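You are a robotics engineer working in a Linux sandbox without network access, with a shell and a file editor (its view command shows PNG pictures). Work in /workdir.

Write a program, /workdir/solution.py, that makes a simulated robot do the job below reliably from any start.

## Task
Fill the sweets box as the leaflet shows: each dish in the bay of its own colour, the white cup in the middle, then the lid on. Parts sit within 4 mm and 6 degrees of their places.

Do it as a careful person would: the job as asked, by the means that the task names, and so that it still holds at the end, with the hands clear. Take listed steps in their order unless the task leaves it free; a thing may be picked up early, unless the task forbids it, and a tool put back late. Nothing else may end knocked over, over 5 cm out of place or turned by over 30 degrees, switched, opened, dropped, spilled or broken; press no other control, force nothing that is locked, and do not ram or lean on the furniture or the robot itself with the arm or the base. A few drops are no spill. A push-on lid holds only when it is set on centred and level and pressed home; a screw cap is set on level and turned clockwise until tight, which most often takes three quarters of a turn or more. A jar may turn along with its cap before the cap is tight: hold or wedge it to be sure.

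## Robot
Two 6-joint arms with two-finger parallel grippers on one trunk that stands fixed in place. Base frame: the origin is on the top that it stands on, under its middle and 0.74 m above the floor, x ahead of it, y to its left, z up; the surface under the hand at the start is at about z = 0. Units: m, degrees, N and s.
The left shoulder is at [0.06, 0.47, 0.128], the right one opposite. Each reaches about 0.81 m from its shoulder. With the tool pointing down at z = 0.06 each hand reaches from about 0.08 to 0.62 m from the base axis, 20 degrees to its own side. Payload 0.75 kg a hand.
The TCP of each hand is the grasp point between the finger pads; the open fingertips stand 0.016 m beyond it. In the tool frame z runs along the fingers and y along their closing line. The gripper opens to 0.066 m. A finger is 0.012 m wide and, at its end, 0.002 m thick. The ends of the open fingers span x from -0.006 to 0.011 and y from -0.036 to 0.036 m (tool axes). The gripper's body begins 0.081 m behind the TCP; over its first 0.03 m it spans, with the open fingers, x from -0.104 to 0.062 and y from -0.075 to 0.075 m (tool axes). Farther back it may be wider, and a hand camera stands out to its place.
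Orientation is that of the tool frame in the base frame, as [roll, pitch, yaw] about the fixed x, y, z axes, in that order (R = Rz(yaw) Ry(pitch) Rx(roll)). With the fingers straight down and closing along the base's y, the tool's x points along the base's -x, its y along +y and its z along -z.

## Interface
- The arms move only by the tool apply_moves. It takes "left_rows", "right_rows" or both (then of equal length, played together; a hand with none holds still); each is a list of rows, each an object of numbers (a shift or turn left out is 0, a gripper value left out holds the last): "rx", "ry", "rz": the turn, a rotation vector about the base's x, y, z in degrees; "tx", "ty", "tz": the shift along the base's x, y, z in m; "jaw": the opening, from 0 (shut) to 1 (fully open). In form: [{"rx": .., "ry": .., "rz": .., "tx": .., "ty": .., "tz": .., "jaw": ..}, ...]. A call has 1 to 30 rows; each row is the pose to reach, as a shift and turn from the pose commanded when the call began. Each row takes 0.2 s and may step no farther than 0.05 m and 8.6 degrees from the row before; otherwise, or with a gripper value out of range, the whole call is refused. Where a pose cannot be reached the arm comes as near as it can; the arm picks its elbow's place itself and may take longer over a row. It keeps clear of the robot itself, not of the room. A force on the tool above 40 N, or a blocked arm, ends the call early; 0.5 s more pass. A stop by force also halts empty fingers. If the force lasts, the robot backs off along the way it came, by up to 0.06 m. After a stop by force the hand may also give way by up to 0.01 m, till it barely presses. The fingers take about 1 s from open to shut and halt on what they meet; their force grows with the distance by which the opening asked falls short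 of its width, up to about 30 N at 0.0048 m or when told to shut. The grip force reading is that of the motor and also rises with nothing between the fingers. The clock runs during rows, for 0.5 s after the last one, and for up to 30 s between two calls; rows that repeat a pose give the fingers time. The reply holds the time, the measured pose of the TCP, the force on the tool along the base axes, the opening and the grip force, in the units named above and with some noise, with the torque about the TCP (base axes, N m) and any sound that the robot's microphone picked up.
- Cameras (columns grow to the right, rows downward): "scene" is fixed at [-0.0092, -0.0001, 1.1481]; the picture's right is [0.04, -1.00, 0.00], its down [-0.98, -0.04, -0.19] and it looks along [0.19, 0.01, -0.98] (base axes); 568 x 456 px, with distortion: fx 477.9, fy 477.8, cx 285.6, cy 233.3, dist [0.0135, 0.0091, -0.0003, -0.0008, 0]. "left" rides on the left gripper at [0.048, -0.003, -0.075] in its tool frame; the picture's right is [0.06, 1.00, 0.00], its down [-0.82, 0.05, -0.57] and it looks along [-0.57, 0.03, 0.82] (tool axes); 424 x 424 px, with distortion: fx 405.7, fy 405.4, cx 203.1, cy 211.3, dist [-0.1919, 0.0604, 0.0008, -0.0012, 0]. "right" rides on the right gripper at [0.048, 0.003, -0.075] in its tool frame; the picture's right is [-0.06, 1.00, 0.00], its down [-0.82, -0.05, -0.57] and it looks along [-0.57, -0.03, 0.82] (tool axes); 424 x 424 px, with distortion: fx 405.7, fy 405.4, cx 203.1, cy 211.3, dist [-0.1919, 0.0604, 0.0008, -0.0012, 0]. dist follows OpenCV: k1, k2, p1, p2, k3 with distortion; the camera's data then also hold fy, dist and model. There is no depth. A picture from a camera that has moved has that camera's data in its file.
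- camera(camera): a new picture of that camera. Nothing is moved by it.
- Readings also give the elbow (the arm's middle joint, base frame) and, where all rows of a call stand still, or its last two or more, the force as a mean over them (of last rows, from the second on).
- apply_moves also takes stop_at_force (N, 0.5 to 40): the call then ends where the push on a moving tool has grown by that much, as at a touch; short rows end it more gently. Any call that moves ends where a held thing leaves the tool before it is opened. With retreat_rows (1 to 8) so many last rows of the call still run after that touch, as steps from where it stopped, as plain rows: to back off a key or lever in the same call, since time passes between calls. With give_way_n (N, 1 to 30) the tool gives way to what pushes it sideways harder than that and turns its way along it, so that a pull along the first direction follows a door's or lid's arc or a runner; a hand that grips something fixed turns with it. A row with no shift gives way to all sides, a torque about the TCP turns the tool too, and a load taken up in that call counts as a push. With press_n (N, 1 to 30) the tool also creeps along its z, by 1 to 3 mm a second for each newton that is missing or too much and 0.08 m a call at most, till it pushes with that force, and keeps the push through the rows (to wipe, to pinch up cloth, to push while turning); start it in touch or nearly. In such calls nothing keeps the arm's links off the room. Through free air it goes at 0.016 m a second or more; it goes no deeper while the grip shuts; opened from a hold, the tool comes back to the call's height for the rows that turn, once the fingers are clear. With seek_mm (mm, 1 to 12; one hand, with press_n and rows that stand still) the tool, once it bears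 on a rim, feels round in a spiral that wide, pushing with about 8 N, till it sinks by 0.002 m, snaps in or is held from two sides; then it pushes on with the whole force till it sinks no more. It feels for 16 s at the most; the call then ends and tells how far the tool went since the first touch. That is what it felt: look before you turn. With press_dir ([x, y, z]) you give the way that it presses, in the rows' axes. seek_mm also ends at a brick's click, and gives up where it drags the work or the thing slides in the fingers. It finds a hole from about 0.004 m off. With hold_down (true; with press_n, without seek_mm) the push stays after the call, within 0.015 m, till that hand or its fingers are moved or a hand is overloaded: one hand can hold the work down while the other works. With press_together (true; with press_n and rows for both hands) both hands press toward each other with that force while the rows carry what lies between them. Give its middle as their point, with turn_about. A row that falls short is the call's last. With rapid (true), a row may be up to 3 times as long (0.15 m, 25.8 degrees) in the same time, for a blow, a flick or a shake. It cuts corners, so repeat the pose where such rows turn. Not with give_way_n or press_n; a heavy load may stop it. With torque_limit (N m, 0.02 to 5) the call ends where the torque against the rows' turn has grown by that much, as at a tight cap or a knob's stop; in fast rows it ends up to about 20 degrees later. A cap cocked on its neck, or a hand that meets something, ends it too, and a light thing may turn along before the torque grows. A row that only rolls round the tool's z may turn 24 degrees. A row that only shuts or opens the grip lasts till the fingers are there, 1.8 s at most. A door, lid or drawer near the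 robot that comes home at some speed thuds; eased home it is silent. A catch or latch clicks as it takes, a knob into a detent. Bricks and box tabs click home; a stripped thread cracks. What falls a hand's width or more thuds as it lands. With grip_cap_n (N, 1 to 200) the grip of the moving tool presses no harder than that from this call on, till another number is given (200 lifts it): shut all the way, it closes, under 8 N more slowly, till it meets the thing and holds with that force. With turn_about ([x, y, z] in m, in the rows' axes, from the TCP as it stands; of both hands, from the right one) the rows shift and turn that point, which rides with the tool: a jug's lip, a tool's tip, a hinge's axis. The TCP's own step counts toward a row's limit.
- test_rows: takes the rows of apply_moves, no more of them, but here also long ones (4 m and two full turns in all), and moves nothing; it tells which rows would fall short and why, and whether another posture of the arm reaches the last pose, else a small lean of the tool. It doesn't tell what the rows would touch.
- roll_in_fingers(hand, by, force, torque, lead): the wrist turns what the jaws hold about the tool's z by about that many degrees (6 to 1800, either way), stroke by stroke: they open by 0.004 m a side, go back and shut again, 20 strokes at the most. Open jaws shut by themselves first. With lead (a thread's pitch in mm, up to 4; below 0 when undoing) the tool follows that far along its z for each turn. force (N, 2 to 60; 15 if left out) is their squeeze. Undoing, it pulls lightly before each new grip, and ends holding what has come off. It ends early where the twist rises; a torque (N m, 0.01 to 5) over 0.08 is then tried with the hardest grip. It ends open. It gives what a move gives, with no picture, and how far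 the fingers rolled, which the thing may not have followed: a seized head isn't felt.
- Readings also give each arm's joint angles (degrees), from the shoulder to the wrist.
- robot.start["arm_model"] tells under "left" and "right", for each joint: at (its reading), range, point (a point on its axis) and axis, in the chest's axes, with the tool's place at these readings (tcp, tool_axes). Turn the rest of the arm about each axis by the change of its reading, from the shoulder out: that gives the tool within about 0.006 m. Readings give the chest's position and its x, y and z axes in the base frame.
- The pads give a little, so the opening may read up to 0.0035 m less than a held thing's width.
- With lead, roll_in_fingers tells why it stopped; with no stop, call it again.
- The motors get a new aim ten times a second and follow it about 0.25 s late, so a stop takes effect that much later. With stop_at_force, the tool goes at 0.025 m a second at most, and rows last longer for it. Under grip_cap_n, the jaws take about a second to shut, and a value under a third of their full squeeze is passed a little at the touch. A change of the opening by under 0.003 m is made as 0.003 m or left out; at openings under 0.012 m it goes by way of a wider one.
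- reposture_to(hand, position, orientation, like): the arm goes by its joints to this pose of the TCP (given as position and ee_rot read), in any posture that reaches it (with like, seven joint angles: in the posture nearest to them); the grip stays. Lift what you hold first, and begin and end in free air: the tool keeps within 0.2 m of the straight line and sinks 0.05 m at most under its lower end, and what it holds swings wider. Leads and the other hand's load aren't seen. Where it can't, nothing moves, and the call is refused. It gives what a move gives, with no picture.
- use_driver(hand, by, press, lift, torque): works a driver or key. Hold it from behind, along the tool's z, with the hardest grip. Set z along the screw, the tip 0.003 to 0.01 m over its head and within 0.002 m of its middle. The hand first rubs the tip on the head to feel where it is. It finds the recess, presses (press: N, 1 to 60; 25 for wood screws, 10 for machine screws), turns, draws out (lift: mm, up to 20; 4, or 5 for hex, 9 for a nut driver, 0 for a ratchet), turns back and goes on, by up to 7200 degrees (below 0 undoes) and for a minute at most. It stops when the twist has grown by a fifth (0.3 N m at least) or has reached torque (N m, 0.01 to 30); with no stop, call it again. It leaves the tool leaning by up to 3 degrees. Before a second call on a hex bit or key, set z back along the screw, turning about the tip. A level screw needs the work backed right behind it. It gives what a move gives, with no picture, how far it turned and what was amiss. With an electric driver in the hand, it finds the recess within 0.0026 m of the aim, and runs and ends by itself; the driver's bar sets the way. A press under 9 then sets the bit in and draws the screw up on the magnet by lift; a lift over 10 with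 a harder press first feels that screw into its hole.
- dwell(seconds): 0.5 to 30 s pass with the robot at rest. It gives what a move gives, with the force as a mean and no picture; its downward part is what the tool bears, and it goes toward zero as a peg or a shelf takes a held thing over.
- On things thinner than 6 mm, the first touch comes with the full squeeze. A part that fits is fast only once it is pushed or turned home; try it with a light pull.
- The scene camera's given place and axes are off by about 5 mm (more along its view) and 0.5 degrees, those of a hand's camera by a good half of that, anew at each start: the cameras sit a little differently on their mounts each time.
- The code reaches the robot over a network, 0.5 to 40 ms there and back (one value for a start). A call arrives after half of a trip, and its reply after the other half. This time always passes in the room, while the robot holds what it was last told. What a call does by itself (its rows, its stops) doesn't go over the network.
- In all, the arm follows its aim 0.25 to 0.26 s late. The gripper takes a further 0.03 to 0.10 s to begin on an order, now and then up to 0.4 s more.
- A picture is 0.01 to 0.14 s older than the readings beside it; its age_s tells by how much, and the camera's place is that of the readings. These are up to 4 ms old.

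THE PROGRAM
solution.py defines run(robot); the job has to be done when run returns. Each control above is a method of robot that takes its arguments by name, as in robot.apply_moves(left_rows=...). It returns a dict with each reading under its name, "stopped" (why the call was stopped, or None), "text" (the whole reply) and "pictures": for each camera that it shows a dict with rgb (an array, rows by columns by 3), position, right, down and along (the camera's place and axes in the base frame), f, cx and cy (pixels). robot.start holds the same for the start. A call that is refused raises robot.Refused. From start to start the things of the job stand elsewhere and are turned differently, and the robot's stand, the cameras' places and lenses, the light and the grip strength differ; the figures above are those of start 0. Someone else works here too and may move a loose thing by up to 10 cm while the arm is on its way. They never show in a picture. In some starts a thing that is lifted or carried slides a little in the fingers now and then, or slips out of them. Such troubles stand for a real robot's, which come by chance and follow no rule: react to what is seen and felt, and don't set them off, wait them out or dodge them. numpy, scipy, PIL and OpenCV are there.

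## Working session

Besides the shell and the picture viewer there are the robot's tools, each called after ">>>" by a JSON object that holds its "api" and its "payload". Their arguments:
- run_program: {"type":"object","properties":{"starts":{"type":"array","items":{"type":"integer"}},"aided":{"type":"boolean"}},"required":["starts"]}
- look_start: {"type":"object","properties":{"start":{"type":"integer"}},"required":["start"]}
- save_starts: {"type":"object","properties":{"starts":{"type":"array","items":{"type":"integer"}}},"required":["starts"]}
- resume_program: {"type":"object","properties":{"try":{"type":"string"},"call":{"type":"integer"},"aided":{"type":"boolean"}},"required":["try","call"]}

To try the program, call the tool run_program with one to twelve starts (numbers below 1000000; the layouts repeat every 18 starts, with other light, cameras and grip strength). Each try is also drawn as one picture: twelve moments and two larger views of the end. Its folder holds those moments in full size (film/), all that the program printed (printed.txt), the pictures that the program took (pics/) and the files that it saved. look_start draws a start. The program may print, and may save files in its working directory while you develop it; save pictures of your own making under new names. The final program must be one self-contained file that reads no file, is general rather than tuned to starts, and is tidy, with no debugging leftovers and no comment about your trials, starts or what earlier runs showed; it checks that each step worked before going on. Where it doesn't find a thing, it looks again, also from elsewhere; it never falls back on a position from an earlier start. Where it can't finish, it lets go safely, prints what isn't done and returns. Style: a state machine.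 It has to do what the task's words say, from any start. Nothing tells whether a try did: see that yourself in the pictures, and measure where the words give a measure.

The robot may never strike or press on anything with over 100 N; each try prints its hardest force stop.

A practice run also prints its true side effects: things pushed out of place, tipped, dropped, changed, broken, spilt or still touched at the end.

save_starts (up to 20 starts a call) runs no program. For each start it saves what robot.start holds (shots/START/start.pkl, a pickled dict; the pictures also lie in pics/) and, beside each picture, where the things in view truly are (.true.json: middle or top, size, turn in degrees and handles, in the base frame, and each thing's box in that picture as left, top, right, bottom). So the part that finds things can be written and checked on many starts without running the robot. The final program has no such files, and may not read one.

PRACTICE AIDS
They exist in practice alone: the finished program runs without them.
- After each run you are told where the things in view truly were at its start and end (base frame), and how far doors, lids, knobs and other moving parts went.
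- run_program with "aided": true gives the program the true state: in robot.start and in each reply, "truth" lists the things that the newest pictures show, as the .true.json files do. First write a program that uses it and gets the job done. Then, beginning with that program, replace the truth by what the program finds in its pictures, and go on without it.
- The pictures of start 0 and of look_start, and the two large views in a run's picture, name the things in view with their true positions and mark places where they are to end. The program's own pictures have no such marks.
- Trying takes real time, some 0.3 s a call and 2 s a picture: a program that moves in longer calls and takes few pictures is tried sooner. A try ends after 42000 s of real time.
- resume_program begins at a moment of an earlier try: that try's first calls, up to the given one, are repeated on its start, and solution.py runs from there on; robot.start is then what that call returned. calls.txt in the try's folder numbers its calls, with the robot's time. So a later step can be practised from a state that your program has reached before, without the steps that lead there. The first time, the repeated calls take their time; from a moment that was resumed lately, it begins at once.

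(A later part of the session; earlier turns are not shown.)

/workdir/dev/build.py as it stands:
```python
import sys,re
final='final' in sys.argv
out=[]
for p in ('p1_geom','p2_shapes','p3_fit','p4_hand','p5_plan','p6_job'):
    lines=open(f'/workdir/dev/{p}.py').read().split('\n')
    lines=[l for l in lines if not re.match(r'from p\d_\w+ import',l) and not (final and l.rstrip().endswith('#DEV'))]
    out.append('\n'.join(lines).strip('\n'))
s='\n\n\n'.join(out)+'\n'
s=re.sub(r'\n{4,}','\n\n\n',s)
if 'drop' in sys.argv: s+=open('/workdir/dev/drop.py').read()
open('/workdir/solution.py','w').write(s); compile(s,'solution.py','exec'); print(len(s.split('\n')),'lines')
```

View /tmp/a.png

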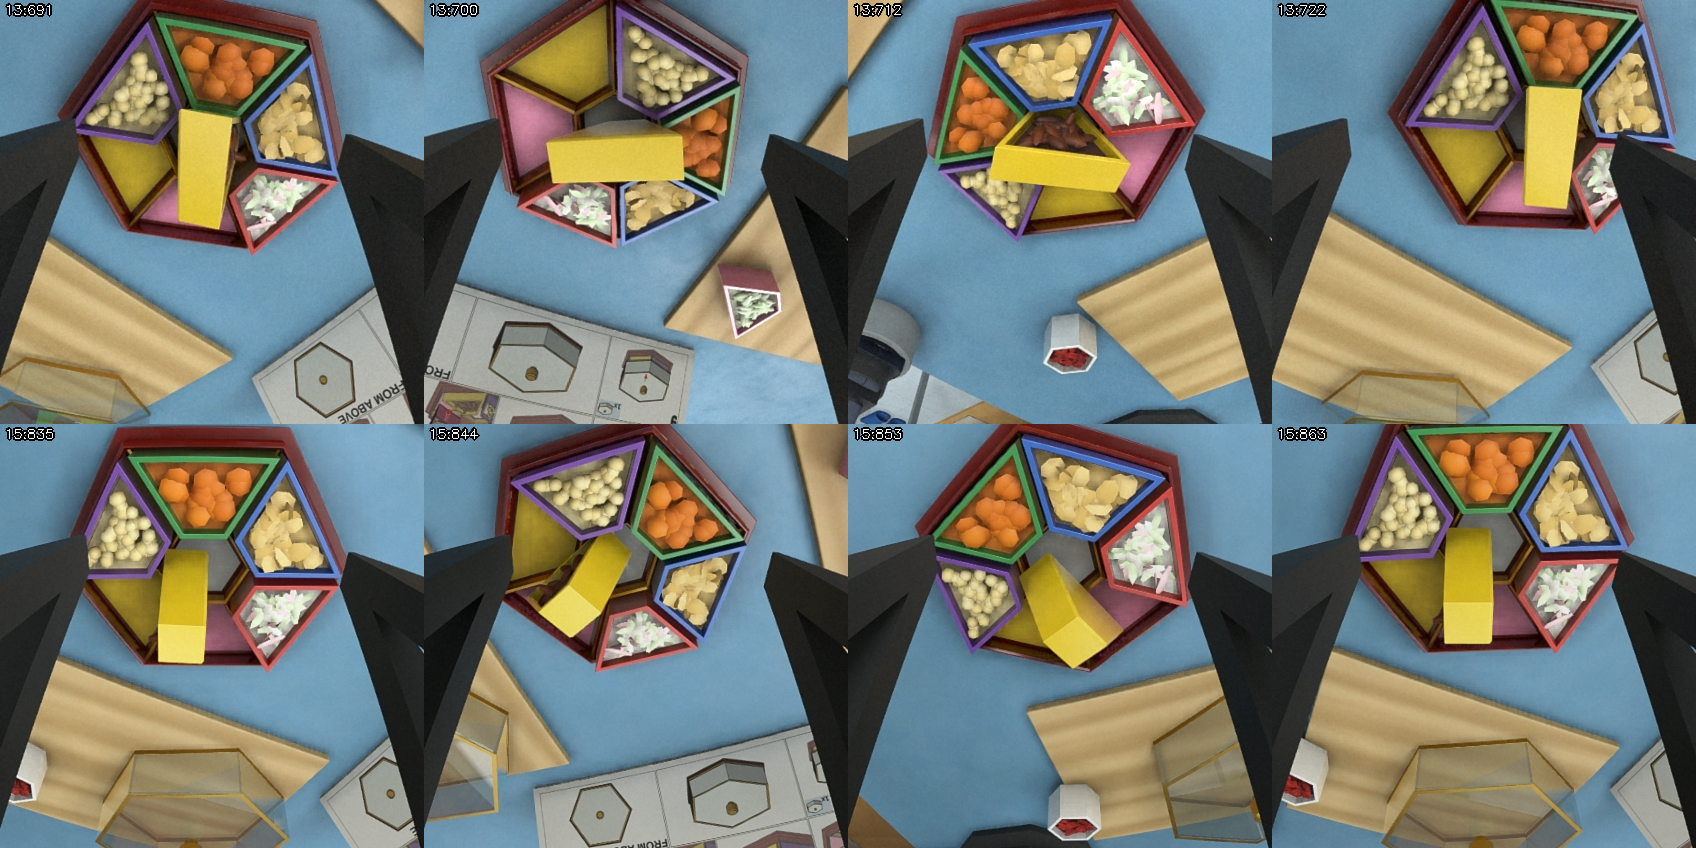

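```bash
cd /workdir; wc -l dev/p*.py dev/drop.py dev/build.py; cat dev/p6_job.py
```

```text
   80 dev/p1_geom.py
  208 dev/p2_shapes.py
  361 dev/p3_fit.py
  209 dev/p4_hand.py
  204 dev/p5_plan.py
  496 dev/p6_job.py
   12 dev/plot.py
   38 dev/drop.py
   11 dev/build.py
 1619 total
from p5_plan import *  #DEV
import pickle, traceback  #DEV

# ---------------------------------------------------------------- the job, as a state machine

MOST_TRIES, MOST_STOPS, MOST_LOOKS = 9, 15, 60
LOOK_DISTANCE = 0.28
TRAVEL_HEIGHT = 0.125
CARRY_CLEARANCE = 0.06    # of a carried part's bottom over the table
HOVER = 0.05              # of a part over its place, before it is lowered
TOUCH, FIRM = 12, 20      # N: readings of the push that mean contact, and as much as a part is given
SWEEP = [(x, y, 0.03) for x in (0.14, 0.32, 0.5) for y in np.linspace(-0.42, 0.42, 6)]


def title(name):
    return {"white": "the white cup", "lid": "the lid", "box": "the box"}.get(name, f"the {name} dish")


class Job:
    """Each state is a method that does one step, checks it and returns the next state."""

    def __init__(self, robot):
        self.robot, self.room = robot, Room()
        self.hands = [Hand(robot, side) for side in ("left", "right")]
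        self.hand = self.hands[0]
        self.hints = {name: {} for name in ("box",) + PARTS}    # places where a thing may be, and how likely each is
        self.tries, self.leaflet_score = dict.fromkeys(PARTS, 0), 0
        self.name, self.plan = None, None
        self.review_before = {"white", "lid"}
        self.hold = None    # the carried part's pose in the tool frame

    def run(self):
        state, stops = self.prepare, 0
        while state and stops < MOST_STOPS + 3:
            note("STATE", state.__name__, self.name, self.hand.side, self.hand.reading["time_s"])  #DEV
            try:
                state = state()
            except (Stopped, self.robot.Refused) as trouble:
                print(f"Interrupted in step '{state.__name__}': {trouble}")
                note("STOP", trouble)  #DEV
                stops += 1
                state = self.finish if stops >= MOST_STOPS else self.recover if self.plan else state
        undone = [title(name) for name in PARTS if name not in self.room.seated]
        print("Not in place: " + ", ".join(undone) if undone else "The box is filled and its lid is on.")

    # ------------------------------------------------------------ getting about

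    def travel(self, goal):
        hand, height, load, ignore = self.hand, TRAVEL_HEIGHT, np.zeros((0, 3)), ()
        if self.carrying():
            load, ignore = carry(self.hold, SHAPES[self.name].corners), (self.name,)
            height = CARRY_CLEARANCE + goal[2, 3] - carry(goal, load)[:, 2].min()
        height, pull = self.room.route(hand, goal, height, load, ignore)
        hand.rise(height)
        hand.move(shifted(goal, max(height - goal[2, 3], 0) * UP), pull)
        if goal[2, 3] < height - 0.005:
            hand.move(goal, pace=0.02)

    def carrying(self):
        return self.hold is not None and self.hand is self.plan.hand

    def park(self):
        hand = self.hand
        home = hand.from_polar([12 * np.sign(hand.shoulder[1]), 0.21, 0.24, 0, 0, 0, 0])
        if norm(gap(hand.T, home)[0]) > 0.03:
            self.travel(home)

    def use(self, hand):
        if hand is not self.hand:
            self.park()
            self.hand = hand

    def open_hand(self):
        if self.hand.opening < FULL_OPENING - 0.003:
            self.hand.set_jaw(FULL_OPENING)

    def put_down(self, height):
        """Go down in small steps till the part stands, with its origin at about that height; let go and back off."""
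        hand, stalls = self.hand, 0
        for _ in range(60):
            before, above = hand.T, (hand.T @ self.hold)[2, 3] - height
            limit, patience = (FIRM, 7) if above > 0.003 else (TOUCH, 4)
            if hand.push > limit or stalls >= patience or above < -0.012:
                break
            hand.move(shifted(before, -0.003 * UP))
            note("down", gap(before, hand.T)[0] * 1000, np.array(hand.reading[hand.side + "_wrist_force"]))  #DEV
            stalls = stalls + 1 if hand.T[2, 3] > before[2, 3] - 0.001 else 0
        self.room.put(self.name, hand.T @ self.hold)
        self.hold = None
        hand.ease()
        hand.set_jaw(self.grip_width() + 0.011)
        hand.rise(hand.T[2, 3] + 0.032)

    # ------------------------------------------------------------ looking

    def shape(self, name):
        return self.room.box() if name == "box" else SHAPES[name]

    def level(self, name):
        """The height at which a thing's origin usually is."""
        return 0.0 if name == "box" else HEIGHTS[name] + 0.006

    def overview(self):
        self.park()
        picture = self.robot.camera(camera="scene")["pictures"]["scene"]
        gains = white_balance(picture["rgb"])
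        LOG.append(("pic", "scene", picture, camera_pose(picture), gains, None, None))  #DEV
        return View(picture, camera_pose(picture), np.ones(3) if gains is None else gains)

    def suggest(self, view, name, whole_table=False):
        """Note where a picture hints at a thing. A picture of the whole table is coarse, so its hints get more credit."""
        shape = self.shape(name)
        found = search(view, shape, (0.33, 0, self.level(name)), (0.3, 0.52),
                       np.arange(0, shape.period, 4 + shape.period / 45), 0.003, keep=3 if whole_table else 1)
        self.hints[name].update({tuple(T[:3, 3]): score + 0.2 * whole_table for score, T in found})

    def likeliest(self, name):
        return np.array(max(self.hints[name], key=self.hints[name].get))

    def look_at(self, target, hand=None, yaw=0, distance=LOOK_DISTANCE):
        """Bring a hand's camera over a point and take a picture; None if no hand gets there."""
        def remoteness(other):
            laden = self.hold is not None and other is self.plan.hand
            return norm((target - other.shoulder)[:2]) - 0.12 * (other is self.hand) + laden

        for hand in [hand] if hand else sorted(self.hands, key=remoteness):
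            T = self.room.viewpoint(hand, target, distance, yaw)
            if T is not None:
                self.use(hand)
                self.travel(T)
                view = hand.look()
                return view.behind(SHAPES[self.name], hand.T @ self.hold) if self.carrying() else view
        return None

    def spot(self, view, name, target):
        """Look for a thing in a picture taken from afar, and note where it is."""
        view = self.room.uncluttered(view) if name == "box" else view
        for lift in (0, 0.03) if name in self.room.poses and name != "box" else (0,):
            result = locate(view, name, self.shape(name), np.r_[target[:2], self.level(name) + lift], 0.16)
            if result and name != "box" and self.room.in_box(result.T) and (result.share < 0.86 or not self.tries[name]):
                continue    # an empty bay can look much like a dish
            if result and -0.025 < result.T[2, 3] - self.level(name) < 0.075:
                note("spot", name, result.share, result.count, result.T[:3, 3] * 1000, yaw_of(result.T), tilt_of(result.T))  #DEV
                LOG.append(("fit", view.index, name, result.T, dict(self.room.seated)))  #DEV
                self.room.put(name, result.T)
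                return True
        return False

    def spot_leaflet(self, view):
        """Look for the leaflet's stand beyond the work place, and keep the surest sight of it."""
        score, T = search(view, SHAPES["leaflet"], (0.52, 0, 0), (0.12, 0.2), range(-9, 10, 3), 0.004)[0]
        note("leaflet", score, T[:3, 3] * 1000, yaw_of(T))  #DEV
        if score > self.leaflet_score:
            self.leaflet_score = score
            self.room.put("leaflet", T)

    def leads(self, name):
        """Where to look for a thing, and from which side. Each look in vain makes its place less likely."""
        if name in self.room.poses:
            self.hints[name] = {tuple(self.room.poses[name][:3, 3]): 1.0}
        first, hints, visited = self.likeliest(name), self.hints[name], np.zeros((0, 3))
        hints.update({place: 0.3 - 0.05 * norm(place - first) for place in SWEEP})
        for count in range(MOST_LOOKS):
            if count == 2:
                self.suggest(self.overview(), name, whole_table=True)
            visits = {place: int((norm((visited - place)[:, :2]) < 0.05).sum()) for place in hints}
            target = max(hints, key=lambda place: hints[place] * 0.55 ** visits[place])
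            note("lead", name, count, float(hints[target]), visits[target], np.array(target) * 1000)  #DEV
            visited = np.vstack([visited, target])
            yield np.array(target), (0, 70, -70)[visits[target] % 3]

    def sight(self, name):
        """Look about till a thing shows, minding also those not yet seen. Returns the picture, or None."""
        for target, yaw in self.leads(name):
            view = self.look_at(target, yaw=yaw)
            if view is None:
                continue
            unseen = [other for other in PARTS if other not in self.room.poses and other != name]
            if unseen:
                self.room.overviews.append(view)
            for wanted in unseen + [name]:
                if not self.spot(view, wanted, target):
                    self.suggest(view, wanted)
                elif wanted == name:
                    return view
        return None

    def follow(self, view, name, T, trust, shape=None):
        """Fit a thing that should be near pose T; None if it isn't about there."""
        result = track(view, name, shape or self.shape(name), T, trust)
        if result:  #DEV
            note("track", name, result.share, result.count, "moved", gap(T, result.T)[0] * 1000, gap(T, result.T)[1])  #DEV
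            LOG.append(("fit", view.index, name, result.T, dict(self.room.seated)))  #DEV
        else:  #DEV
            note("track", name, "LOST")  #DEV
            LOG.append(("fit", view.index, name, T, dict(self.room.seated)))  #DEV
        return result

    def watch_box(self, view):
        """Renew the box's pose from a picture; False if it isn't about where it was."""
        view, T = self.room.uncluttered(view), self.room.poses["box"]
        if self.carrying():
            view = view.behind(SHAPES[self.name], self.hand.T @ self.hold, 3)
            result = self.follow(view, "box", T, (0.003, (0.5, 0.5, 1.2)))
        else:
            result = self.follow(view, "box", yawed(yaw_of(T), T[:3, 3]), (0.005, (1.0, 1.0, 2.0)))
        if result:
            self.room.put("box", result.T)
        return result is not None

    def watch_load(self):
        """Take a picture and renew the carried part's pose in the hand; None if it isn't safely there."""
        view, expected = self.hand.look(), self.hand.T @ self.hold
        if not self.gripping():
            return None
        held = self.follow(view, self.name, expected, (0.002, 1.5)) or self.follow(view, self.name, expected, (0.005, 6.0))
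        if held is None or norm(gap(held.T, expected)[0]) > 0.025:
            return None
        self.hold = inverse(self.hand.T) @ held.T
        return view

    def check(self, view, name):
        """Look for a part in the box and judge whether it sits in its place. Returns its fit, if it shows."""
        room = self.room
        room.seated.pop(name, None)
        before = inverse(room.poses["box"]) @ room.poses[name]
        if not self.watch_box(view):
            return None
        box, seat = room.poses["box"], nearest(seats(name), before)
        shape = SHAPES[name] if name == "lid" else SHAPES[name].among(room.box(), inverse(seat))
        results = [self.follow(view, name, box @ guess, (0.004, 3.0), shape) for guess in (seat, before)]
        best = max(filter(None, results), key=lambda result: result.merit, default=None)
        if best:
            room.put(name, best.T)
            room.judge(name)
        return best

    def gripping(self):
        hand, width = self.plan.hand, self.grip_width()
        return 0.6 * width < hand.opening < width + 0.006 and hand.squeeze > 5

    def grip_width(self):
        return 2 * KNOB_RADIUS if self.name == "lid" else DISH_WIDTH

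    def destination(self):
        return self.plan.spot if self.plan.seat is None else self.room.poses["box"] @ self.plan.seat

    # ------------------------------------------------------------ states

    def prepare(self):
        """Calibrate each hand's camera on its fingers, and take both hands out of the way."""
        for hand in self.hands:
            self.hand = hand
            hand.rise(0.2)
            calibrated = hand.calibrate_mount()
            self.park()
            if not calibrated:
                hand.calibrate_mount()
        return self.survey

    def survey(self):
        """Find the leaflet's stand and a first guess for everything else with the scene camera."""
        view = self.overview()
        self.room.overviews.append(view)
        self.spot_leaflet(view)
        for name in self.hints:
            self.suggest(view, name, whole_table=True)
        return self.align

    def align(self):
        """Find the box, and true up each hand's attitude on it."""
        if not self.sight("box"):
            return self.finish
        seen = {}
        for hand in sorted(self.hands, key=lambda hand: hand is not self.hand):
            for yaw in (0, 40, -40):
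                sights = []
                for side in (-0.045, 0.045):
                    box = self.room.poses["box"][:3, 3]
                    target = box + carry(yawed(bearing(box - hand.shoulder)), (-0.02, side, 0.01))
                    view = self.look_at(target, hand, yaw)
                    if view and self.spot(view, "box", target):
                        sights.append((hand.T, self.room.poses["box"]))
                if len(sights) == 2 and hand.calibrate_skew(*sights) and self.spot(hand.look(), "box", target):
                    seen[hand] = self.room.poses["box"]
                    break
        for hand, T in seen.items():
            shift, turn = np.mean([gap(T, other) for other in seen.values()], axis=0)
            agree = norm(shift) < 0.02 and norm(turn) < 5
            hand.offset = shift * (agree, agree, 0) - T[2, 3] * UP
            hand.skew = hand.skew + agree * turn * UP
            note("offset", hand.side, hand.offset * 1000, turn)  #DEV
        self.room.put("box", shifted(self.room.poses["box"], self.hand.offset))
        return self.take_stock

    def take_stock(self):
        """Make sure of the leaflet and find every part, so that the hands can keep clear of them."""
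        for hand in self.hands:
            if self.leaflet_score < 0.88:
                view = self.look_at(self.room.poses["leaflet"][:3, 3] * (1, 0.5, 0), hand, distance=0.54)
                if view:
                    self.spot_leaflet(view)
        for name in sorted(PARTS, key=lambda name: norm(self.likeliest(name) - self.hand.shoulder)):
            if name not in self.room.poses and not self.sight(name):
                return self.finish
        return self.choose

    def choose(self):
        """Take the parts in the leaflet's order."""
        self.name = next((name for name in PARTS if name not in self.room.seated), None)
        if self.name is None or self.tries[self.name] >= MOST_TRIES:
            return self.finish
        if self.name in self.review_before and self.room.seated:
            return self.review
        self.tries[self.name] += 1
        plan = self.room.plan(self.hands, self.name)
        if plan.cost >= IMPOSSIBLE:
            return self.find
        self.plan = plan
        note("plan", self.name, self.plan.hand.side, self.plan.cost, self.plan.hand.polar(self.plan.entry)[4:], "seat" if self.plan.spot is None else self.plan.spot[:3, 3] * 1000)  #DEV
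        return self.approach if plan.seat is None or self.room.in_box(self.room.poses[self.name]) else self.preview

    def review(self):
        """See that the parts are still in their places: after a mishap, and before the cup or the lid closes them in."""
        self.review_before.discard(self.name)
        view = self.sight("box")
        if view is None:
            return self.finish
        view = self.room.uncluttered(view)
        for name in list(self.room.seated):
            if not self.room.covered(name):
                self.check(view, name)
        return self.choose

    def preview(self):
        """With the hand still empty, see the box from where the part will hang over it."""
        planned = self.room.poses["box"]
        self.use(self.plan.hand)
        self.open_hand()
        self.travel(self.destination() @ pose(HOVER * UP) @ self.plan.grasp)
        if not self.watch_box(self.hand.look()):
            return self.review
        return self.choose if displaced(planned, self.room.poses["box"]) else self.approach

    def approach(self):
        """Come down round the part with open fingers, correcting by sight at each stage."""
        room, name, entry = self.room, self.name, self.plan.entry
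        hand, planned = self.plan.hand, room.poses[name]
        self.use(hand)
        self.open_hand()
        self.travel(planned @ pose(0.07 * UP) @ entry @ pose((0.015, 0, 0)))
        if room.in_box(planned) and self.check(hand.look(), name) and name in room.seated:
            return self.choose
        room.tried.append(planned @ entry)
        stages = [(0.022, 0.0025), (0, 0.002)]
        for leeway in np.linspace(0.6, 2, 12).clip(1):
            seen = self.follow(hand.look(), name, room.poses[name], (0.006, 3.0))
            if seen is None:
                return self.find
            room.put(name, seen.T)
            if displaced(planned, seen.T):
                return self.choose
            height, tolerance = stages[0]
            shift, turn = gap(hand.T, seen.T @ pose(height * UP) @ entry)
            note("off", height, shift * 1000, turn)  #DEV
            if max(norm(shift[:2]) / tolerance, abs(shift[2]) / (0.0015 + height / 5), norm(turn) / 2.5) < leeway:
                stages.pop(0)
                if not stages:
                    return self.grip
            hand.move(seen.T @ pose(stages[0][0] * UP) @ entry, pace=0.015)
        return self.choose

    def grip(self):
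        """Shut the fingers, lift the part a little and see that it came along."""
        hand = self.hand
        hand.set_jaw(0)
        note("grip", hand.opening * 1000, hand.squeeze)  #DEV
        if not self.gripping():
            return self.recover
        self.hold = inverse(hand.T) @ self.room.poses[self.name] @ self.plan.entry @ inverse(self.plan.grasp)
        hand.move(shifted(hand.T, 0.035 * UP), pace=0.012)
        return self.deliver if self.watch_load() else self.recover

    def deliver(self):
        """Carry the part to over its place."""
        self.use(self.plan.hand)
        self.travel(self.destination() @ pose(HOVER * UP) @ inverse(self.hold))
        view = self.watch_load()
        if view is None:
            return self.recover
        return self.lower if self.plan.seat is None or self.watch_box(view) else self.find_box

    def find_box(self):
        """With a part in the hand, look for the box anew."""
        self.tries[self.name] += 1
        if self.tries[self.name] >= MOST_TRIES or not self.sight("box"):
            return self.recover
        T = self.destination() @ inverse(self.hold)
        return self.deliver if self.room.strain(self.plan.hand, T, PARTS + ("box",)) < IMPOSSIBLE else self.recover

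    def lower(self):
        """Bring the part down by stages, lining it up by sight before each."""
        hand, into_box = self.hand, self.plan.seat is not None
        stages = [(0.038, 0.0025), (0.021, 0.0012), (0.009, 0.0015), (0.001, 0.003)] if into_box else [(0.014, 0.005)]
        for height, tolerance in stages:
            for _ in range(4):
                goal = self.destination() @ pose(height * UP) @ inverse(self.hold)
                if hand.push > TOUCH:    # caught on a divider: go across by more, and press no harder
                    goal = shifted(goal, gap(hand.T, goal)[0] * (1.5, 1.5, -1))
                hand.move(goal, pace=0.008)
                view = self.watch_load()
                if view is None:
                    return self.recover
                if into_box and not self.watch_box(view) and height > 0.01:
                    return self.find_box
                shift, turn = gap(hand.T @ self.hold, self.destination() @ pose(height * UP))
                note("off", height * 1000, shift * 1000, turn)  #DEV
                if into_box and height < 0.03 and (norm(shift[:2]) > 0.008 or norm(turn) > 7):
                    return self.find_box
                if norm(shift[:2]) < tolerance and shift[2] > -0.004 and abs(turn[2]) < 800 * tolerance:
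                    break
        return self.set_down

    def set_down(self):
        """Press the part lightly home and let go of it."""
        self.put_down(self.destination()[2, 3])
        return self.find if self.plan.seat is None else self.inspect

    def inspect(self):
        """See that the part sits in its place."""
        hand, name = self.hand, self.name
        self.open_hand()
        hand.move(hand.T @ pose((0.035, 0, -0.06 if name == "lid" else -0.04)))
        self.check(hand.look(), name)
        return self.choose if name in self.room.seated else self.find

    def find(self):
        """Look for the part anew; it may well be in its place."""
        room, name, shares = self.room, self.name, [0]
        for yaw in (0, 80, -80) if room.in_box(room.poses[name]) else ():
            view = self.look_at(room.poses["box"][:3, 3] + 0.03 * UP, yaw=yaw)
            seen = view and self.check(view, name)
            if name in room.seated:
                return self.choose
            shares.append(seen.share if seen else 0)
        if max(shares) > 0.88:
            return self.choose
        view = self.sight(name)
        if view and room.in_box(room.poses[name]):
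            self.check(view, name)
        return self.choose if view else self.finish

    def recover(self):
        """After a slip or a stop: put down what is still held, or else open the hand and look for the part anew."""
        if self.hold is not None:
            self.use(self.plan.hand)
            self.hand.send(np.zeros((1, 6)))
            if self.gripping():
                return self.put_aside
            T = self.hand.T @ self.hold
            self.room.put(self.name, yawed(yaw_of(T), (*T[:2, 3], self.level(self.name))))
            self.hold = None
        self.open_hand()
        self.hand.rise(TRAVEL_HEIGHT)
        if self.name != "lid":
            self.review_before.add(self.name)
        return self.find

    def put_aside(self):
        """Set the held part down on a free spot of the table, or else where it was taken from."""
        held = Plan(0, self.hand, inverse(self.hold), spot=self.room.poses[self.name])
        plan = self.room.relay(self.name, [held], [held])
        self.plan = plan if plan.cost < IMPOSSIBLE else held
        self.travel(self.destination() @ pose(0.025 * UP) @ inverse(self.hold))
        return self.set_down

    def finish(self):
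        """Put down anything that is still held and take the hand away."""
        if self.hold is not None:
            self.use(self.plan.hand)
            self.put_down(HEIGHTS[self.name])
        self.park()


def run(robot):
    job = Job(robot)  #DEV
    LOG.clear()  #DEV
    try:  #DEV
        return job.run()  #DEV
    except Exception:  #DEV
        return traceback.print_exc()  #DEV
    finally:  #DEV
        print("tries", list(job.tries.values()), "t", max(h.reading["time_s"] for h in job.hands))  #DEV
        pickle.dump(LOG, open("log.pkl", "wb"))  #DEV
        open("notes.txt", "w").write("\n".join(f"{i} {e[1]}" for i, e in enumerate(LOG) if e[0] == "note"))  #DEV
    Job(robot).run()
```

```bash
cd /workdir; cat dev/p5_plan.py; cat dev/p4_hand.py
```

```text
from p4_hand import *  #DEV

# ---------------------------------------------------------------- where the hands can go, and how to take a part

GRIP_HEIGHTS = dict(dict.fromkeys(COLOURS, -0.013), white=-0.0115, lid=0.006)    # of the fingertips over a part's origin
POLE_RADIUS = 0.03        # the trunk's pole at the origin
IMPOSSIBLE = 1000.0


def hand_points(opening):
    """Points on the fingers and on the gripper's body, with the room that each wants round it."""
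    fingers = [tip + (root - tip) * share for tip, root in (finger(opening, 1), finger(opening, -1))
               for share in (0, 0.1, 0.2, 0.35, 0.5, 0.75, 1)]
    body = dots(np.array([[-0.104, -0.035], [-0.02, -0.075], [0.062, -0.075], [0.062, 0.075], [-0.02, 0.075],
                          [-0.104, 0.035]]), 0.04)
    points = np.vstack(fingers + [at(body, -0.081), at(body, -0.14), at(hexagon(0.04), -0.24)])
    return points, np.where(points[:, 2] < -0.06, 0.012, 0.001)


OPEN_HAND = hand_points(FULL_OPENING)


def grasps(name):
    """The poses of the tool, in the part's frame, that hold it: [(cost, pose)]."""
    return [((pitch / 16) ** 2, yawed(yaw, GRIP_HEIGHTS[name] * UP) @ DOWN @ pose(turn=(0, pitch, 0)) @ pose(-FINGERTIP))
            for yaw in range(90, 450, 180 if name in COLOURS else 60) for pitch in (0, -8, 8, -16, 16, -24, 24)]


def entries(name, grasp):
    """The ways to come down for a grasp: [(cost, pose)]. The pads square up a dish that is taken aslant."""
    tips = GRIP_HEIGHTS[name] * UP
    return [(abs(slant) / 3, pose(tips - abs(slant) / 10000 * UP, (0, slant, 0)) @ pose(-tips) @ grasp)
            for slant in ((0, -7, 7, -14, 14, -20, 20) if name in COLOURS else (0,))]


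def seats(name):
    """The part's right poses in the box's frame."""
    return [SEATS[name] @ yawed(yaw) for yaw in range(0, 360, SHAPES[name].period)]


class Plan:
    """Which hand takes a part by which grasp and entry, and to which seat in the box or spot on the table."""

    def __init__(self, cost, hand=None, grasp=None, entry=None, seat=None, spot=None):
        self.cost, self.hand, self.grasp, self.entry, self.seat, self.spot = cost, hand, grasp, entry, seat, spot


def cost_of(plan):
    return plan.cost


def displaced(planned, seen):
    """Whether two poses are too far apart for one plan to serve for both."""
    shift, turn = gap(planned, seen)
    return norm(shift) > 0.025 or norm(turn) > 15


class Room:
    """What has been seen of the things on the table."""

    def __init__(self):
        self.poses, self.seated, self.overviews = {}, {}, []
        self.tried = []    # poses at which a hand has already gone for a part

    def box(self):
        """The box's shape with the dishes that sit in it."""
        inside = {name: T for name, T in self.seated.items() if name != "lid"}
        shape = box_shape(inside)
        for name, T in inside.items():
            shape = shape.plus(SHAPES[name], T)
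        return shape

    def put(self, name, T):
        self.poses[name] = T
        if name == "box":
            self.poses.update({part: T @ seat for part, seat in self.seated.items()})

    def in_box(self, T):
        return "box" in self.poses and norm((T - self.poses["box"])[:2, 3]) < 0.09

    def uncluttered(self, view):
        """A picture without the parts that lie loose on the box."""
        for name in PARTS:
            if name in self.poses and name not in self.seated and self.in_box(self.poses[name]):
                view = view.behind(SHAPES[name], self.poses[name], 2)
        return view

    def judge(self, name):
        """Whether a part sits in its place, as it and the box were last seen."""
        seen = inverse(self.poses["box"]) @ self.poses[name]
        seat = nearest(seats(name), seen)
        shift, turn = gap(seat, seen)
        note("SEAT", name, shift * 1000, turn)  #DEV
        self.seated.pop(name, None)
        level = -0.006 < shift[2] < 0.0035 and norm(turn[:2]) < (2.7 if name == "lid" else 5)
        if level and norm(shift[:2]) < 0.004 and abs(turn[2]) < 5:
            self.seated[name] = shifted(seat @ yawed(turn[2]), np.clip(shift, -0.0014, 0.0014) * (1, 1, 0))
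        return name in self.seated

    def clearance(self, points, ignore=()):
        """For each point, about how far it is from the nearest thing."""
        gaps = norm(points[:, :2]) - POLE_RADIUS
        for name, T in self.poses.items():
            if name not in ignore:
                hull = SHAPES[name].hull @ inverse(T)
                gaps = np.minimum(gaps, (points @ hull[:, :3].T + hull[:, 3]).max(1))
        return gaps

    def covered(self, name):
        """Whether a loose part lies over a seated one."""
        return self.clearance(carry(self.poses[name], [0.01 * UP]), ("box", *self.seated))[0] < 0.012

    def room_for(self, T, ignore=()):
        points, margins = OPEN_HAND
        return (self.clearance(carry(T, points), ignore) - margins).min()

    def strain(self, hand, T, ignore=()):
        """How awkward it is for the hand to come down to a pose."""
        stretch = norm(hand.arm(shifted(T, 0.02 * UP)))
        if not 0.17 < stretch < REACH:
            return IMPOSSIBLE
        roll = abs(wrap(yaw_of(T @ DOWN) - bearing(hand.arm(T))))
        if roll > 155:
            return IMPOSSIBLE
        cramp = CRAMPED - 0.09 + min(roll, 70) / 1000 - norm((T[:3, 3] - hand.shoulder)[:2])
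        return (max(stretch - 0.575, 0) / 0.012 + max(cramp, 0) / 0.03 + max(roll - 90, 0) / 90
                + (max(0.005 - self.room_for(T, ignore), 0) / 0.004) ** 2)

    def bare(self, points):
        """For each point, how surely it is plain table top."""
        sights = [sample(view.like("table"), pixels) * view.free(pixels)
                  for view in self.overviews for pixels in [view.project(points)]]
        return np.max(sights, axis=0)

    def plan(self, hands, name):
        """The easiest way to seat a part; where no one hand can, to a spot from which the other can go on."""
        def easiest(options, count):
            options = sorted((option for option in options if option.cost < IMPOSSIBLE), key=cost_of)
            possible = (option for option in options
                        if option.entry is None or option.hand.gets_to(self.poses[name] @ option.entry))
            return list(itertools.islice(possible, count))

        inside = ("box", name) + tuple(self.seated)
        picks, places, wholes = [], [], []
        for hand, (cost, grasp) in itertools.product(hands, grasps(name)):
            end, seat = min(((self.strain(hand, self.poses["box"] @ seat @ grasp, inside), seat) for seat in seats(name)),
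                            key=lambda pair: pair[0])
            places.append(Plan(cost + end, hand, grasp, seat=seat))
            for slant, entry in entries(name, grasp):
                T = self.poses[name] @ entry
                repeats = sum(not displaced(T, tried) for tried in self.tried)
                picks.append(Plan(cost + slant + 2 * repeats + self.strain(hand, T, (name,)), hand, grasp, entry))
                if not slant:
                    wholes.append(Plan(picks[-1].cost + end, hand, grasp, entry, seat))
        direct = easiest(wholes, 1)
        if direct and direct[0].cost < 4:
            return direct[0]
        return min(direct + [self.relay(name, easiest(picks, 6), easiest(places, 6))], key=cost_of)

    def relay(self, name, picks, places):
        """The easiest way to a free spot on the table from which one of the later `places` can go on."""
        def easiest(options, spot):
            return min(((option.cost + self.strain(option.hand, spot @ option.grasp, (name,)), option)
                        for option in options), key=lambda pair: pair[0], default=(IMPOSSIBLE, None))

        footprint = at(patch(hexagon(norm(SHAPES[name].corners[:, :2]).max())), 0)
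        best = Plan(IMPOSSIBLE)
        for x, y in itertools.product(np.arange(0.10, 0.5, 0.02), np.arange(-0.4, 0.4, 0.02)):
            room = self.clearance(footprint + (x, y, 0.012), (name,)).min()
            if room < 0.003:
                continue
            base = 3 + max(0.025 - room, 0) / 0.015 + 12 * (1 - self.bare(footprint + (x, y, 0)).mean())
            for yaw in range(0, 360, 30) if base < best.cost else ():
                spot = yawed(yaw, (x, y, HEIGHTS[name]))
                cost, pick = easiest(picks, spot)
                if base + cost < best.cost:
                    cost += base + easiest(places, spot)[0]
                    if cost < best.cost:
                        best = Plan(cost, pick.hand, pick.grasp, pick.entry, spot=spot)
        return best

    def viewpoint(self, hand, target, distance, yaw=0):
        """A free pose from which the hand's camera has the target between its fingers; None if there is none."""
        sight = carry(hand.mount, distance * np.array([0, -0.14, 1]))
        heading = bearing(target - hand.shoulder)
        for pitch, turn in itertools.product((0, -15, -30), (0, 35, -35, 70, -70, 110, -110)):
            T = yawed(heading + yaw + turn, target) @ DOWN @ pose(turn=(0, pitch, 0)) @ pose(-sight)
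            polar = hand.polar(T)
            if norm(hand.arm(T)) < REACH - 0.01 and polar[1] > 0.16 and abs(polar[3]) < 155 and self.room_for(T) > 0.01:
                return T
        return None

    def route(self, hand, goal, height, load=np.zeros((0, 3)), ignore=()):
        """The lowest clear way to a pose: (height, pull toward the shoulder)."""
        points = np.vstack([OPEN_HAND[0], load])
        ways = []
        for lift, pull in itertools.product((0, 0.03, 0.06), (0, 0.05, 0.1, 0.15)):
            ends = [shifted(T, max(height + lift - T[2, 3], 0) * UP) for T in (hand.T, goal)]
            room = min(self.clearance(carry(T, points), ignore).min()
                       for T in hand.arc(*ends, np.linspace(0.1, 0.9, 14), pull))
            ways.append((min(room, 0.02) - 0.01 * lift - 0.001 * pull, height + lift, pull))
            if room >= 0.02:
                break
        return max(ways)[1:]
from p3_fit import *  #DEV
LOG = []  #DEV

# ---------------------------------------------------------------- the arms

DOWN = np.diag([-1.0, 1.0, -1.0, 1.0])    # the tool pointing down, its camera looking toward +x
WRIST = np.array([0.0, 0.0, -0.2])
REACH = 0.598                             # from shoulder to wrist, the elbow still a little bent
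JOINTS = [0, 1, 3, 4, 5, 6]
CRAMPED = 0.25                            # this near to its shoulder, the hand may meet the arm's own foot
STIFFNESS = 2000                          # N/m: about how the push grows as the aim sinks below what the tool touches
ROW_KEYS = ("tx", "ty", "tz", "rx", "ry", "rz")


class Stopped(Exception):
    """A move ended early."""


class Hand:
    """An arm with its gripper and camera."""

    def __init__(self, robot, side):
        self.robot, self.side, self.reading = robot, side, robot.start
        model = robot.start["arm_model"][side]
        chest = framed(robot.start["chest axes"], robot.start["chest position"])
        self.model_angles = np.array(model["at"])[JOINTS]
        self.pivots = carry(chest, model["point"])[JOINTS]
        self.axes = (np.array(model["axis"]) @ chest[:3, :3].T)[JOINTS]
        self.shoulder = self.pivots[1]
        self.lag = np.zeros(6)
        self.skew = np.zeros(3)    # the true attitude against the reading, in axes that turn with the arm
        self.offset = np.zeros(3)  # the true position against the reading
        self.mount = inverse(self.read_pose) @ camera_pose(robot.start["pictures"][side])
        self.gains = []

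    @property
    def read_pose(self):
        turn = Rotation.from_euler("xyz", self.reading[self.side + "_ee_rot"], degrees=True)
        return pose(self.reading[self.side + "_position"], turn.as_rotvec(degrees=True))

    @property
    def T(self):
        return self.corrected(self.read_pose, 1)

    @property
    def joints(self):
        return np.array(self.reading[self.side + "_joint angles"])[JOINTS]

    @property
    def play(self):
        """The degrees by which each moving joint trails its aim; the shoulder's grows as the arm reaches out."""
        return np.array([0.14, 1.9 * self.polar(self.T)[1], 0.08, 0.1, 0.17, 0.12])

    @property
    def opening(self):
        return self.reading[self.side + "_width"]

    @property
    def squeeze(self):
        return self.reading[self.side + "_grasp_force"]

    @property
    def push(self):
        """How hard the tool bears down, the joints' friction included."""
        return self.reading[self.side + "_wrist_force"][2]

    def arm(self, T):
        """From the shoulder to the wrist, with the tool at pose T."""
        return carry(self.corrected(T, -1), WRIST) - self.shoulder

    def corrected(self, T, sign):
        """From a pose as read to the true one (sign 1), or back (sign -1)."""
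        heading = bearing(carry(T, WRIST) - self.shoulder)
        V = pose(turn=sign * carry(yawed(heading), self.skew)) @ T
        V[:3, 3] = T[:3, 3] + sign * self.offset
        return V

    def jacobian(self):
        T, tcp, columns = np.eye(4), self.read_pose[:3, 3], []
        for pivot, axis, angle in zip(self.pivots, self.axes, self.joints - self.model_angles):
            turn = T[:3, :3] @ axis
            columns.append(np.r_[np.radians(np.cross(turn, tcp - carry(T, pivot))), turn])
            T = T @ pose(pivot, axis * angle) @ pose(-pivot)
        return np.array(columns).T

    def polar(self, T):
        """A pose as heading and radius from the shoulder, height, yaw against the heading, and lean."""
        offset, yaw = T[:3, 3] - self.shoulder, yaw_of(T @ DOWN)
        lean = turn_of(inverse(yawed(yaw) @ DOWN) @ T)
        return np.r_[bearing(offset), norm(offset[:2]), T[2, 3], wrap(yaw - bearing(offset)), lean]

    def from_polar(self, polar):
        heading, radius, height, yaw, *lean = polar
        return yawed(heading, self.shoulder * (1, 1, 0)) @ yawed(yaw, (radius, 0, height)) @ DOWN @ pose(turn=lean)

    def reachable(self, T):
        """The pose, drawn toward the shoulder as far as the arm's length demands."""
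        arm = self.arm(T)
        excess = norm(arm[:2]) - np.sqrt((REACH + 0.004) ** 2 - arm[2] ** 2)
        return shifted(T, -max(excess, 0) * arm * (1, 1, 0) / norm(arm[:2]))

    def arc(self, A, B, shares, pull=0.0):
        """Poses on the way round the shoulder from A to B, drawn in by `pull` in the middle."""
        a, b = self.polar(A), self.polar(B)
        inward = np.eye(7)[1] * pull
        return [self.reachable(self.from_polar(a + (b - a) * t - inward * np.sin(np.pi * t))) for t in shares]

    def steps(self, path):
        return np.array([np.concatenate(gap(self.read_pose, self.corrected(T, -1))) for T in path])

    def rows(self, steps, **jaw):
        return {self.side + "_rows": [dict(zip(ROW_KEYS, map(float, step)), **jaw) for step in steps]}

    def gets_to(self, T):
        """Whether the hand can come down to a pose without meeting the robot's own body."""
        if self.polar(T)[1] > CRAMPED:
            return True
        path = self.arc(self.T, shifted(T, 0.12 * UP), (0.25, 0.5, 0.75, 1))
        path.append(self.from_polar(self.polar(T) - (0, 0.006, 0.002, 0, 0, 0, 0)))
        return "fall short" not in self.robot.test_rows(**self.rows(self.steps(path)))["text"]

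    def send(self, steps, **jaw):
        self.reading = self.robot.apply_moves(**self.rows(steps, **jaw))
        LOG.append(("move", self.side, self.rows(steps, **jaw)[self.side + "_rows"][-1], len(steps), {k: v for k, v in self.reading.items() if k != "truth"}))  #DEV
        if self.reading["stopped"]:
            raise Stopped(self.reading["stopped"])

    def move(self, goal, pull=0.0, pace=0.03):
        """Go to a pose with a soft start and stop. Short moves also take up the play of the joints."""
        start = self.T
        samples = self.arc(start, goal, np.linspace(0, 1, 9), pull)
        length, turn = np.sum([[norm(part) for part in gap(*pair)] for pair in zip(samples, samples[1:])], axis=0)
        count = int(1.6 * max(length / pace, turn / 8)) + 2
        if count > 30:
            self.move(samples[4], pace=pace)
            return self.move(goal, pace=pace)
        shares = (1 - np.cos(np.linspace(0, np.pi, count + 1)[1:])) / 2
        steps = self.steps(self.arc(start, goal, shares, pull))
        jacobian, before, aim = self.jacobian(), self.joints, np.zeros(6)
        if length < 0.08 and turn < 25:
            wanted = np.linalg.lstsq(jacobian, steps[-1], rcond=None)[0]
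            if abs(wanted[1]) < 0.7 and wanted[1] * self.lag[1] <= 0.1:
                # The shoulder has the most play: rather lean a little than turn it back.
                weights = np.array([2000] * 3 + [1] * 3)
                wanted = np.linalg.lstsq(jacobian * (1, 0, 1, 1, 1, 1) * weights[:, None], steps[-1] * weights, rcond=None)[0]
                steps = np.outer(shares, jacobian @ wanted)
            slack = np.where(abs(wanted) > 0.03, self.play * np.sign(wanted) - self.lag, 0)
            steps, aim = steps + jacobian @ slack, wanted + slack
        self.send(steps)
        moved, play = self.joints - before, self.play
        self.lag = np.where(abs(moved) > 0.15 + play / 5, play * np.sign(moved), np.clip(self.lag + aim, -play, play))
        LOG.append(("goal", self.side, start, goal, self.T, moved, aim))  #DEV

    def rise(self, height):
        """Go straight up to a height; after a push, the first move only takes the push off."""
        for _ in range(3):
            if self.T[2, 3] < height - 0.008:
                self.move(shifted(self.T, (height - self.T[2, 3]) * UP), pace=0.015)

    def ease(self):
        """Take a downward push off the tool without lifting it."""
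        if self.push > 6:
            self.send([np.r_[(self.push - 3) / STIFFNESS * UP, 0, 0, 0]])

    def set_jaw(self, opening):
        self.send(np.zeros((2, 6)), jaw=opening / FULL_OPENING)

    def look(self):
        """A picture from the hand's camera, without the part that its fingers hide."""
        return self.raw_view().behind(fingers_shape(self.opening), self.T)

    def raw_view(self):
        picture = self.robot.camera(camera=self.side)["pictures"][self.side]
        gains = white_balance(picture["rgb"])
        if gains is not None:
            self.gains.append(gains)
        view = View(picture, self.T @ self.mount, np.median(self.gains or [np.ones(3)], axis=0))
        view.index = len(LOG)  #DEV
        LOG.append(("pic", self.side, picture, view.T, np.median(self.gains or [np.ones(3)], axis=0), self.T, self.opening))  #DEV
        return view

    def calibrate_mount(self):
        """Find the camera's true place on the gripper from how it sees the fingers."""
        view, shape = self.raw_view(), fingers_shape(self.opening)
        results = [fit(view, shape, self.T @ pose(shift), (35, 20, 10, 5, 3, 2), (0.01, 0.7))
                   for shift in itertools.product((-0.004, 0.004), repeat=3)]
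        result = max(results, key=lambda result: result.merit)
        note("mount", self.side, round(result.share, 2), result.count, gap(self.T, result.T)[0] * 1000)  #DEV
        if result.share < 0.85:
            return False
        self.mount = inverse(result.T) @ self.T @ self.mount
        return True

    def calibrate_skew(self, first, second):
        """Correct the attitude from two sights (hand's pose, box's pose) of the level, resting box."""
        travel = (second[0] - first[0])[:2, 3]
        seeming = travel - (second[1] - first[1])[:2, 3]
        turn = np.degrees(np.cross((first[1] + second[1])[:3, 2] / 2, UP))
        turn[2] = wrap(bearing(travel) - bearing(seeming))
        note("skew", self.side, turn, norm(seeming) * 1000, norm(travel) * 1000)  #DEV
        if abs(norm(seeming) - norm(travel)) > 0.008 or norm(turn) > 12:
            return False
        self.skew = self.skew + carry(yawed(-bearing(self.arm(self.T))), turn)
        return True


def note(*items):  #DEV
    text = " ".join(str(np.round(i, 1).tolist()) if isinstance(i, np.ndarray) else f"{i:.2f}" if isinstance(i, float) else str(i) for i in items)  #DEV
    LOG.append(("note", text))  #DEV
```

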